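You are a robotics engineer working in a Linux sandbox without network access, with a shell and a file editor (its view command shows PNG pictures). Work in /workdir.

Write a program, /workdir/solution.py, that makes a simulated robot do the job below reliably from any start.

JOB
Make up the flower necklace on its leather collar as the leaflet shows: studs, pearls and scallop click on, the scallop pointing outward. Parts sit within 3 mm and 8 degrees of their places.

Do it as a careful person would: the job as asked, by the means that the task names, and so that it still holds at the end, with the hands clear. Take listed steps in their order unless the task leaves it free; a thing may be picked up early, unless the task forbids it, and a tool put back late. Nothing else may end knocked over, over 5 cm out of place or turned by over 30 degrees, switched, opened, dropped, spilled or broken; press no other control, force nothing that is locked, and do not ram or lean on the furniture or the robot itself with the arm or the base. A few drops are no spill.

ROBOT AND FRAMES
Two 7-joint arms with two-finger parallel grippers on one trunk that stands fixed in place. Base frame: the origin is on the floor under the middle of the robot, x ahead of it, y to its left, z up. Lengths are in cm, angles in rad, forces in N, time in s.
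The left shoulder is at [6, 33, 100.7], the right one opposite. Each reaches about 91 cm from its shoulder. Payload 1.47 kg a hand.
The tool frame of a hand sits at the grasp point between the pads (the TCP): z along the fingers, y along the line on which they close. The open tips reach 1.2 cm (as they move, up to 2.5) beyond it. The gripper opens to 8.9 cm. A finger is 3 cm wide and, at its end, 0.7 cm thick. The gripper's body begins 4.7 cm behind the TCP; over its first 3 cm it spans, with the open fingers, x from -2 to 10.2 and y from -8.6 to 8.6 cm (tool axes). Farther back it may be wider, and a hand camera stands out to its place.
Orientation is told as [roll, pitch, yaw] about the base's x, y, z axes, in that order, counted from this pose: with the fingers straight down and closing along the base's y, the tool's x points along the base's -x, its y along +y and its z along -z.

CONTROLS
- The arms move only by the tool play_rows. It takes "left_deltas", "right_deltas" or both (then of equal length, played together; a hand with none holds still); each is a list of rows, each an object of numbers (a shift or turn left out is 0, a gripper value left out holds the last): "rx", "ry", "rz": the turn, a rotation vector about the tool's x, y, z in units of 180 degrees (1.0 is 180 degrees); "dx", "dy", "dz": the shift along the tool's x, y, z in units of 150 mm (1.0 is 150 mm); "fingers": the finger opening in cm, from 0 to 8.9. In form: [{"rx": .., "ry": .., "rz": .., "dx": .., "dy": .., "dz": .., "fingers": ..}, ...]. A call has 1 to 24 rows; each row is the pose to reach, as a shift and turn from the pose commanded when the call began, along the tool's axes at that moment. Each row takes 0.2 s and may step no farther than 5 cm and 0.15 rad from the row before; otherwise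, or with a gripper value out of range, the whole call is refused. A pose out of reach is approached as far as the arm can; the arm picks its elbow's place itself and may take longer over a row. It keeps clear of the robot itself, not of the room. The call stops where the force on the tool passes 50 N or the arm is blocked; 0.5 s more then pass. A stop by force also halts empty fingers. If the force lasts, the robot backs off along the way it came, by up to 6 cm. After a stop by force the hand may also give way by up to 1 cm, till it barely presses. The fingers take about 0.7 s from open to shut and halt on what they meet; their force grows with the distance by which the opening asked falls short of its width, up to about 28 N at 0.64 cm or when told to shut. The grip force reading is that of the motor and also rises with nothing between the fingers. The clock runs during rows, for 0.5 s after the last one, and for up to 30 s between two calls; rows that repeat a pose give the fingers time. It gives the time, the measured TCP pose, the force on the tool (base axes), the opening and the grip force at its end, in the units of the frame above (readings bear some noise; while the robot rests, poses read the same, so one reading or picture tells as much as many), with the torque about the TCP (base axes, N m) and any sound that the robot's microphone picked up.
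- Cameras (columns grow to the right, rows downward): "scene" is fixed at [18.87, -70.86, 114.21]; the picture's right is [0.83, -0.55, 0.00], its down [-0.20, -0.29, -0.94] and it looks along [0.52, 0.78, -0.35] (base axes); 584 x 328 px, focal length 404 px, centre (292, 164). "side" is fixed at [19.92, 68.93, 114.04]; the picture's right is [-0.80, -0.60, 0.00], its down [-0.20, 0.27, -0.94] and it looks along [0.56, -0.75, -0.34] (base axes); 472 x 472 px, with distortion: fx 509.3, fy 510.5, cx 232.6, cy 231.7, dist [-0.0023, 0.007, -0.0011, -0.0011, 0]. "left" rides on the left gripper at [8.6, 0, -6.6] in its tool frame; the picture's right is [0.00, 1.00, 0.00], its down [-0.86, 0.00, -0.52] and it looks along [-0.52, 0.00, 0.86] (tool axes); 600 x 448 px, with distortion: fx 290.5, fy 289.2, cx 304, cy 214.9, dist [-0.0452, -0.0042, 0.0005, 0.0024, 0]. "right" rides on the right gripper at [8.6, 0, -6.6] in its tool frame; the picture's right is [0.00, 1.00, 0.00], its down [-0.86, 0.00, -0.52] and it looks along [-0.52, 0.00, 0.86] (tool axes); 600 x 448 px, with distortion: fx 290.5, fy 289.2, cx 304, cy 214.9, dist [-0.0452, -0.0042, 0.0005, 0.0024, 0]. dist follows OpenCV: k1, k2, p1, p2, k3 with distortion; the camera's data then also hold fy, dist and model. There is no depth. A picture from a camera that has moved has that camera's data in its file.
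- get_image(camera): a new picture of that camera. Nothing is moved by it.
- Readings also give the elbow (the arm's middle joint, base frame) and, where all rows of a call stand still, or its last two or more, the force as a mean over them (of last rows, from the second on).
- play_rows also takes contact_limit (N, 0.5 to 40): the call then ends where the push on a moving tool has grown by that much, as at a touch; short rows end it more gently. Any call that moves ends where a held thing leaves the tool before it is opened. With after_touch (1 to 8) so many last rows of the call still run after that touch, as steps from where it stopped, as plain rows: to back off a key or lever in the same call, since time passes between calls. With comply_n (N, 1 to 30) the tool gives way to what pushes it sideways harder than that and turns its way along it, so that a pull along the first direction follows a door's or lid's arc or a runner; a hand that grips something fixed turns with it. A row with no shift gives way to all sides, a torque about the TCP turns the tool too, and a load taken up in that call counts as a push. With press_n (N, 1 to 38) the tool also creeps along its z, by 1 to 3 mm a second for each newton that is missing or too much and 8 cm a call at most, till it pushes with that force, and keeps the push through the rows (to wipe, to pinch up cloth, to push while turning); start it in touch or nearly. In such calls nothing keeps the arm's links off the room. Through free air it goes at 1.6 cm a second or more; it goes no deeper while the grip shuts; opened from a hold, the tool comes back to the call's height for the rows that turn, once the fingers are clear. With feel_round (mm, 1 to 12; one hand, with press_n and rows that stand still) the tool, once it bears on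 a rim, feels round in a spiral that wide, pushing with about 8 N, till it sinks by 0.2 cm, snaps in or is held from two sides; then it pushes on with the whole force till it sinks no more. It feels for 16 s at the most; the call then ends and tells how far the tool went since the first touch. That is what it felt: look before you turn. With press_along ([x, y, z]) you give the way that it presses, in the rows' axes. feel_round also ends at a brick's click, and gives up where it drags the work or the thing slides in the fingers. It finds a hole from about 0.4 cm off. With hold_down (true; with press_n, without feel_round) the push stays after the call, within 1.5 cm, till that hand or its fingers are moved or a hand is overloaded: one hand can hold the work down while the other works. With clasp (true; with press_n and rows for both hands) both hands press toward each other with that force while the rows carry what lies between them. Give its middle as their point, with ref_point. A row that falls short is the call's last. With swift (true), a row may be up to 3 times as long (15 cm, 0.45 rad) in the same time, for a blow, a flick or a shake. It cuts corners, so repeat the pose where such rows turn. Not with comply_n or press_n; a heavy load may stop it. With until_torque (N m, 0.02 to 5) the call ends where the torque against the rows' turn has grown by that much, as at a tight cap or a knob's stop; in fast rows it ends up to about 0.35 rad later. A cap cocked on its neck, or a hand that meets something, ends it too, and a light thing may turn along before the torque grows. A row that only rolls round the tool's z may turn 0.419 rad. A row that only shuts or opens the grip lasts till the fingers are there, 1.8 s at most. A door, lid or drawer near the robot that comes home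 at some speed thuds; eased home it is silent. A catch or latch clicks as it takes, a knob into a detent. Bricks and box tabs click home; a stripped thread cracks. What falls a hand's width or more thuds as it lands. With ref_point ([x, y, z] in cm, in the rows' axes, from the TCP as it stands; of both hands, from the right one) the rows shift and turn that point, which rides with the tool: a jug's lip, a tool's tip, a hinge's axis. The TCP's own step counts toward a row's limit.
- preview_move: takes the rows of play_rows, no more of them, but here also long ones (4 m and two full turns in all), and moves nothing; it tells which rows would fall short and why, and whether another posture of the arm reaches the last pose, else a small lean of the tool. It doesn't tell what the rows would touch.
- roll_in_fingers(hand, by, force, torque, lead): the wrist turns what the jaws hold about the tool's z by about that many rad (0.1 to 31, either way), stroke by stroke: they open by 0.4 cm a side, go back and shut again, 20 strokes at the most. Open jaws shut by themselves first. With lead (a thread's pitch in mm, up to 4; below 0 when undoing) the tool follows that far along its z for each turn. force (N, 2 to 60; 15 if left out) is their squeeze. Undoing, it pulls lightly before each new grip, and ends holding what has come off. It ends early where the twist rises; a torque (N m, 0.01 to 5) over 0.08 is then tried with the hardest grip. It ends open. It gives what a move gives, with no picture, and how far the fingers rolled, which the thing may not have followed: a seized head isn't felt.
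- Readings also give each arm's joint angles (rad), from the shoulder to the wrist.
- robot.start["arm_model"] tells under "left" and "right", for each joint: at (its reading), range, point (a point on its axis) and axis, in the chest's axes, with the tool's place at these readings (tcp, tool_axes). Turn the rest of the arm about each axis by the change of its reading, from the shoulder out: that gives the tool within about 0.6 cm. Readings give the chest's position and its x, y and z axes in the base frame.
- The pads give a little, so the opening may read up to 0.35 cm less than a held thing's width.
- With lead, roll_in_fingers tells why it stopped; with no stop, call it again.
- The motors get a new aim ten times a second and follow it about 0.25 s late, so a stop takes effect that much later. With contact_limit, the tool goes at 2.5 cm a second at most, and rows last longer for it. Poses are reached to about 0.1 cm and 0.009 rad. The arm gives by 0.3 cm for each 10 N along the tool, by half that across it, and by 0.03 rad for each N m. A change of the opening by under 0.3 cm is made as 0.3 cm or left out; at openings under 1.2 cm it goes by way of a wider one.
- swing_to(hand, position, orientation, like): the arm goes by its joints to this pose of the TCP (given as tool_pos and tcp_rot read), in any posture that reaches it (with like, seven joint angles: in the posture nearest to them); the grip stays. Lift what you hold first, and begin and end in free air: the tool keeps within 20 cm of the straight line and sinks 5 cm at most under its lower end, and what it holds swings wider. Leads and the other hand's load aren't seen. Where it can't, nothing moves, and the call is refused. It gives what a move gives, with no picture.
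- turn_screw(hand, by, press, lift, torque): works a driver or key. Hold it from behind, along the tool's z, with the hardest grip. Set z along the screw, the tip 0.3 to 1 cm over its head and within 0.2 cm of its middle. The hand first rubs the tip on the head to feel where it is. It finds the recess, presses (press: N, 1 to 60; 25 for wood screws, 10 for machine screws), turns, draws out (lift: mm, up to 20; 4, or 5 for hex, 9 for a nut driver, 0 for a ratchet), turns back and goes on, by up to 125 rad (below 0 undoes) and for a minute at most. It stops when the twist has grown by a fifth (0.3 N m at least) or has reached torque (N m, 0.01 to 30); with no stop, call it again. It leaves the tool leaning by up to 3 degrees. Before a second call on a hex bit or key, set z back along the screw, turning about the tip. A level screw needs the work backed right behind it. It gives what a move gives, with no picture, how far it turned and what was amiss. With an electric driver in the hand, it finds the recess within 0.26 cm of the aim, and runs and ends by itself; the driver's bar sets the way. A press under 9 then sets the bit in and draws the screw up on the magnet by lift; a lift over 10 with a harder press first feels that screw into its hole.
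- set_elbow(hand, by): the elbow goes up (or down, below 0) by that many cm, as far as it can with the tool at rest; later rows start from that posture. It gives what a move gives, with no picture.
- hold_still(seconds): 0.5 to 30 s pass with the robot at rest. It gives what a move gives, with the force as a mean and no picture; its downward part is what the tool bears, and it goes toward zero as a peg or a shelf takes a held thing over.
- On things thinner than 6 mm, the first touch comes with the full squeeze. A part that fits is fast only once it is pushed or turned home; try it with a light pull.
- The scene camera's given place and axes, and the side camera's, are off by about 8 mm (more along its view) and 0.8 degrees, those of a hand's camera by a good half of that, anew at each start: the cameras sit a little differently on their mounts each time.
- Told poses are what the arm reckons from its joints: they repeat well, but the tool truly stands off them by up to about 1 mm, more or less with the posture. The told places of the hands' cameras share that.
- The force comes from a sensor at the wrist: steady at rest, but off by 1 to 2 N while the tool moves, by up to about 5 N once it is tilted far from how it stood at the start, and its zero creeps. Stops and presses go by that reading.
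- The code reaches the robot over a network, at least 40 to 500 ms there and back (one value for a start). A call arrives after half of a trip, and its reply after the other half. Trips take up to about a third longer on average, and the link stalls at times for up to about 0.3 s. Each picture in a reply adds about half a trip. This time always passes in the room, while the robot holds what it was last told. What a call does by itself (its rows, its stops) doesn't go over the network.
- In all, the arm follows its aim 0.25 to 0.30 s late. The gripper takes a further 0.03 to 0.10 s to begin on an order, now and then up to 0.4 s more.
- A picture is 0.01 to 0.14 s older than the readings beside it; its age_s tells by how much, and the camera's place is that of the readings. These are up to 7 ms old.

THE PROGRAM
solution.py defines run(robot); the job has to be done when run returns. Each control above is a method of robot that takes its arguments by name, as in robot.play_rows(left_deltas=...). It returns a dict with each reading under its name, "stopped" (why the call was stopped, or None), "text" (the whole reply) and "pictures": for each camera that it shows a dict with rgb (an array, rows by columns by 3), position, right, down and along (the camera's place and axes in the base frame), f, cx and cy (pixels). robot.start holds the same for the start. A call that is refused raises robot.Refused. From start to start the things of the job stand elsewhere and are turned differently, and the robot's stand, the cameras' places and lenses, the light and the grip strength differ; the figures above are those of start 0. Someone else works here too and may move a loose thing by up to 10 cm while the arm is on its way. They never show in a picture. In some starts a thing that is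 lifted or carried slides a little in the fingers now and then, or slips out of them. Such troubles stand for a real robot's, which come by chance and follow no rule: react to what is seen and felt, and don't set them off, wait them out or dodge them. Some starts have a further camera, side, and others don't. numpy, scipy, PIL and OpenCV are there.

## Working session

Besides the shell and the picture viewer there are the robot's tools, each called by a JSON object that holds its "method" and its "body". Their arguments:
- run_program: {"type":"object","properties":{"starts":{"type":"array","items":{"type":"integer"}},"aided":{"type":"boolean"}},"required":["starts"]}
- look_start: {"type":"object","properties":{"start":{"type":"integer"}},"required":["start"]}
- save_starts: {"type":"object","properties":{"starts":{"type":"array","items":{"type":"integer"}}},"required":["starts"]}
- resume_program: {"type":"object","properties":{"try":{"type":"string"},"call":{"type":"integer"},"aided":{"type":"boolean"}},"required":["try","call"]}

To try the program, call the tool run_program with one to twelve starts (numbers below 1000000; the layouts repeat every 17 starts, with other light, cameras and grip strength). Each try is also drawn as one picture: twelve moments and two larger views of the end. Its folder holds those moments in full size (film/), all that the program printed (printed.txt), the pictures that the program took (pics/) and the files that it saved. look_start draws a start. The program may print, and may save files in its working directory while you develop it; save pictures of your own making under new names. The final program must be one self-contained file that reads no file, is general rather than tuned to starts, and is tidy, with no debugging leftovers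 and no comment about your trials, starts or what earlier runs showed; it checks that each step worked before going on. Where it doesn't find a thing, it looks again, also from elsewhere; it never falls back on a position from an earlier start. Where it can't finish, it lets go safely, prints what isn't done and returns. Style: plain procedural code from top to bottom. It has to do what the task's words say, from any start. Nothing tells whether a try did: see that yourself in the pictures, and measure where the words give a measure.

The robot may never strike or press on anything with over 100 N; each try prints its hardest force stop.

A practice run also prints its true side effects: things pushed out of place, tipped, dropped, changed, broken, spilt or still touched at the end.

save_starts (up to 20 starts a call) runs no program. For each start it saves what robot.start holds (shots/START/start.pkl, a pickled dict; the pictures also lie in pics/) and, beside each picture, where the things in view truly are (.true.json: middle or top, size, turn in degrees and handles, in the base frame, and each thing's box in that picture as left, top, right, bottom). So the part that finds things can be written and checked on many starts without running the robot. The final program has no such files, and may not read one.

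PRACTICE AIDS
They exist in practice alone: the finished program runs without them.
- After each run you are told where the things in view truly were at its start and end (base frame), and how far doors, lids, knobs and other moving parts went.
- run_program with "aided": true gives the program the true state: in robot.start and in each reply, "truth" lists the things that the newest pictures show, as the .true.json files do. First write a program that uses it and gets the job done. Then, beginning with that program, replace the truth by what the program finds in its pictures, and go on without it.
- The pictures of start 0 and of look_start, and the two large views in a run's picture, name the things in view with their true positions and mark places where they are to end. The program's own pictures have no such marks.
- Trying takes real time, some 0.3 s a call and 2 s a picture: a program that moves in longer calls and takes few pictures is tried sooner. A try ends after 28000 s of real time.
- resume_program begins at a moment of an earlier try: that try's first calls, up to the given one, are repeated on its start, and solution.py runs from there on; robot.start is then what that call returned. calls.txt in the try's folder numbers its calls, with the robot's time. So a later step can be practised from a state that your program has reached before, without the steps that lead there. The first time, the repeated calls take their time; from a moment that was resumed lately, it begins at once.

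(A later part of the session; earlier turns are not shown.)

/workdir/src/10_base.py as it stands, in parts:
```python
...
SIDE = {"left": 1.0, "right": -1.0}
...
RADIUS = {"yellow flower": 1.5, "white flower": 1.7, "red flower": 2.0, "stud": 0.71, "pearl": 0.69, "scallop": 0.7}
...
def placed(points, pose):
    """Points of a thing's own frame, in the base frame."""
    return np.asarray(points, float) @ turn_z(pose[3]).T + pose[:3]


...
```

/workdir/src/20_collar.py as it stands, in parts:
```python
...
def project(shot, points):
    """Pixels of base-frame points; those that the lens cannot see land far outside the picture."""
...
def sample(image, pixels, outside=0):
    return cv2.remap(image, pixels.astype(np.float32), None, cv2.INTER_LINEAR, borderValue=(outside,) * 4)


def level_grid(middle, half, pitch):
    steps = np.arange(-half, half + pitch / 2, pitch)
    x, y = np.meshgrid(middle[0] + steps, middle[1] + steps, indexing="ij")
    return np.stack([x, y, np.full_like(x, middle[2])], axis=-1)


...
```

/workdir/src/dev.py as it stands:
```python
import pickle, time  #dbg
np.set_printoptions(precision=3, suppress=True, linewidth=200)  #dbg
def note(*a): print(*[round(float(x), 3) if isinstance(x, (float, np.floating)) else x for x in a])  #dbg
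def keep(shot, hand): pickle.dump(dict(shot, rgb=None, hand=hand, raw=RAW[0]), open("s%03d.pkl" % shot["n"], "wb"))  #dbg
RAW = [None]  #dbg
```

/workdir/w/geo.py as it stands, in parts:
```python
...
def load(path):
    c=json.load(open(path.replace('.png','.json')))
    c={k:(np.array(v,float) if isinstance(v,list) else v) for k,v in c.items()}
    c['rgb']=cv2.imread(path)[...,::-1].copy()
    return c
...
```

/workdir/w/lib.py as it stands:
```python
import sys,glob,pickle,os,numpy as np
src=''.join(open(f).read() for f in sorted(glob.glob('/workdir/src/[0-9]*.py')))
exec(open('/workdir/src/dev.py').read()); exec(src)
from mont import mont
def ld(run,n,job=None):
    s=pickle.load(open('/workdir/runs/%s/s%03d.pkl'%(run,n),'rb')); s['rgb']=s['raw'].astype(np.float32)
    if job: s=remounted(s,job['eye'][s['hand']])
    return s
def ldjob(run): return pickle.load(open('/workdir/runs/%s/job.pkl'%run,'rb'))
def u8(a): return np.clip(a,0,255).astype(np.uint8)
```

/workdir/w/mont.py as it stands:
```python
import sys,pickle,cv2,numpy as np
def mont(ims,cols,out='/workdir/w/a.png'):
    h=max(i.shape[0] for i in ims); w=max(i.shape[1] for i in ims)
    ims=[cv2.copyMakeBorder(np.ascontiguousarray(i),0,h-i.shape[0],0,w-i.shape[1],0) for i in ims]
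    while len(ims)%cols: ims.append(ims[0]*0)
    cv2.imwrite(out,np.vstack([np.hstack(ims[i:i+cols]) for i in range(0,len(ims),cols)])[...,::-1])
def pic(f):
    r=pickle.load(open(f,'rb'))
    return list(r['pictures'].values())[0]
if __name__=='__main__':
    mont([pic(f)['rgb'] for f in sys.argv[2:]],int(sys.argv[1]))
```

```bash
cd /workdir/w; cat >> lib.py <<'E'
import json
def truth(start):
    out={}
    for f in glob.glob('/workdir/shots/%d/pics/*.true.json'%start):
        for t in json.load(open(f))['things']:
            k={'turquoise stud':'stud','pearl':'pearl'}.get(t['name']) or {3.0:'yellow flower',3.4:'white flower',4.0:'red flower'}[t['size'][0]]
            out[tuple(t['centre'][:2])]=(k,np.array([*t['centre'][:2],74.82,np.radians(t['yaw'])]))
    return list(out.values())
RUNS=[('009_start%d'%s,s) for s in (1,2)]+[('010_start%d'%s,s) for s in range(3,11)]
def leather(run,hand,job):
    ns=range(1,8) if hand=='left' else range(10,17)
    return np.median([np.median(sample(s['rgb'],project(s,level_grid(placed([-5.8,0,0],job['collar'][hand]),2,.2))),axis=(0,1)) for s in (ld(run,n,job) for n in ns)],axis=0)
E
python3 - <<'E'
from lib import *
st={}
for run,s in RUNS:
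    job=ldjob(run); T=truth(s)
    for hand,ns in(('left',(8,9)),('right',(17,18))):
        L=leather(run,hand,job); g=np.array([165,112,70])/L
        st.setdefault('L',[]).append([*np.log(L[0]/L[1:2]),np.log(L[1]/L[2]),L[1]])
        for n in ns:
            sh=ld(run,n,job); rgb=sh['rgb']*np.float32(g)
            def add(k,P):
                px=project(sh,P)
                if px[:,1].max()>270 or px.min()<5 or px[:,0].max()>590: return
                c=np.log(np.median(sample(rgb,px[None])[0],axis=0)+8)
                st.setdefault(k,[]).append([c[0]-c[1],c[1]-c[2],np.exp(c[2])-8])
            a=np.arange(24)*np.pi/12; ring=np.c_[np.cos(a),np.sin(a),0*a]
            for k,p in T:
                add(k,p[:3]+[0,0,.7]+ring*RADIUS[k]*.6)
                add('felt',p[:3]+ring*(RADIUS[k]+.8))
            c=job['collar'][hand]
            add('wood',np.array([c[0],c[1]+SIDE[hand]*47,74])+ring*2)
            add('navy',placed([4.3,0,0.4],c)+ring*3)
for k,v in st.items():
    v=np.array(v); print(k,len(v),v.min(0),v.mean(0),v.max(0))
E
```

```text
L 20 [ 0.314  0.392 87.351] [  0.377   0.478 113.4  ] [  0.44    0.536 145.438]
red flower 18 [ 0.805  0.127 50.935] [ 0.849  0.155 66.84 ] [ 0.904  0.193 76.279]
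yellow flower 22 [ 0.125  1.03  37.897] [ 0.17   1.101 50.852] [ 0.191  1.228 64.884]
felt 192 [-0.085 -0.068 72.856] [-0.038 -0.006 95.345] [  0.007   0.044 135.35 ]
stud 64 [ -1.128  -0.016 111.106] [ -0.97    0.043 147.996] [ -0.853   0.097 200.389]
pearl 82 [ -0.017  -0.009 143.42 ] [  0.07    0.058 186.634] [  0.115   0.114 263.698]
wood 33 [ 0.144  0.262 89.709] [  0.185   0.323 111.967] [  0.215   0.365 155.175]
white flower 26 [ -0.006  -0.013 152.639] [  0.017   0.043 201.809] [  0.058   0.095 249.979]
navy 11 [-0.085 -0.197 85.8  ] [-0.063 -0.152 98.089] [ -0.031  -0.103 114.046]
```

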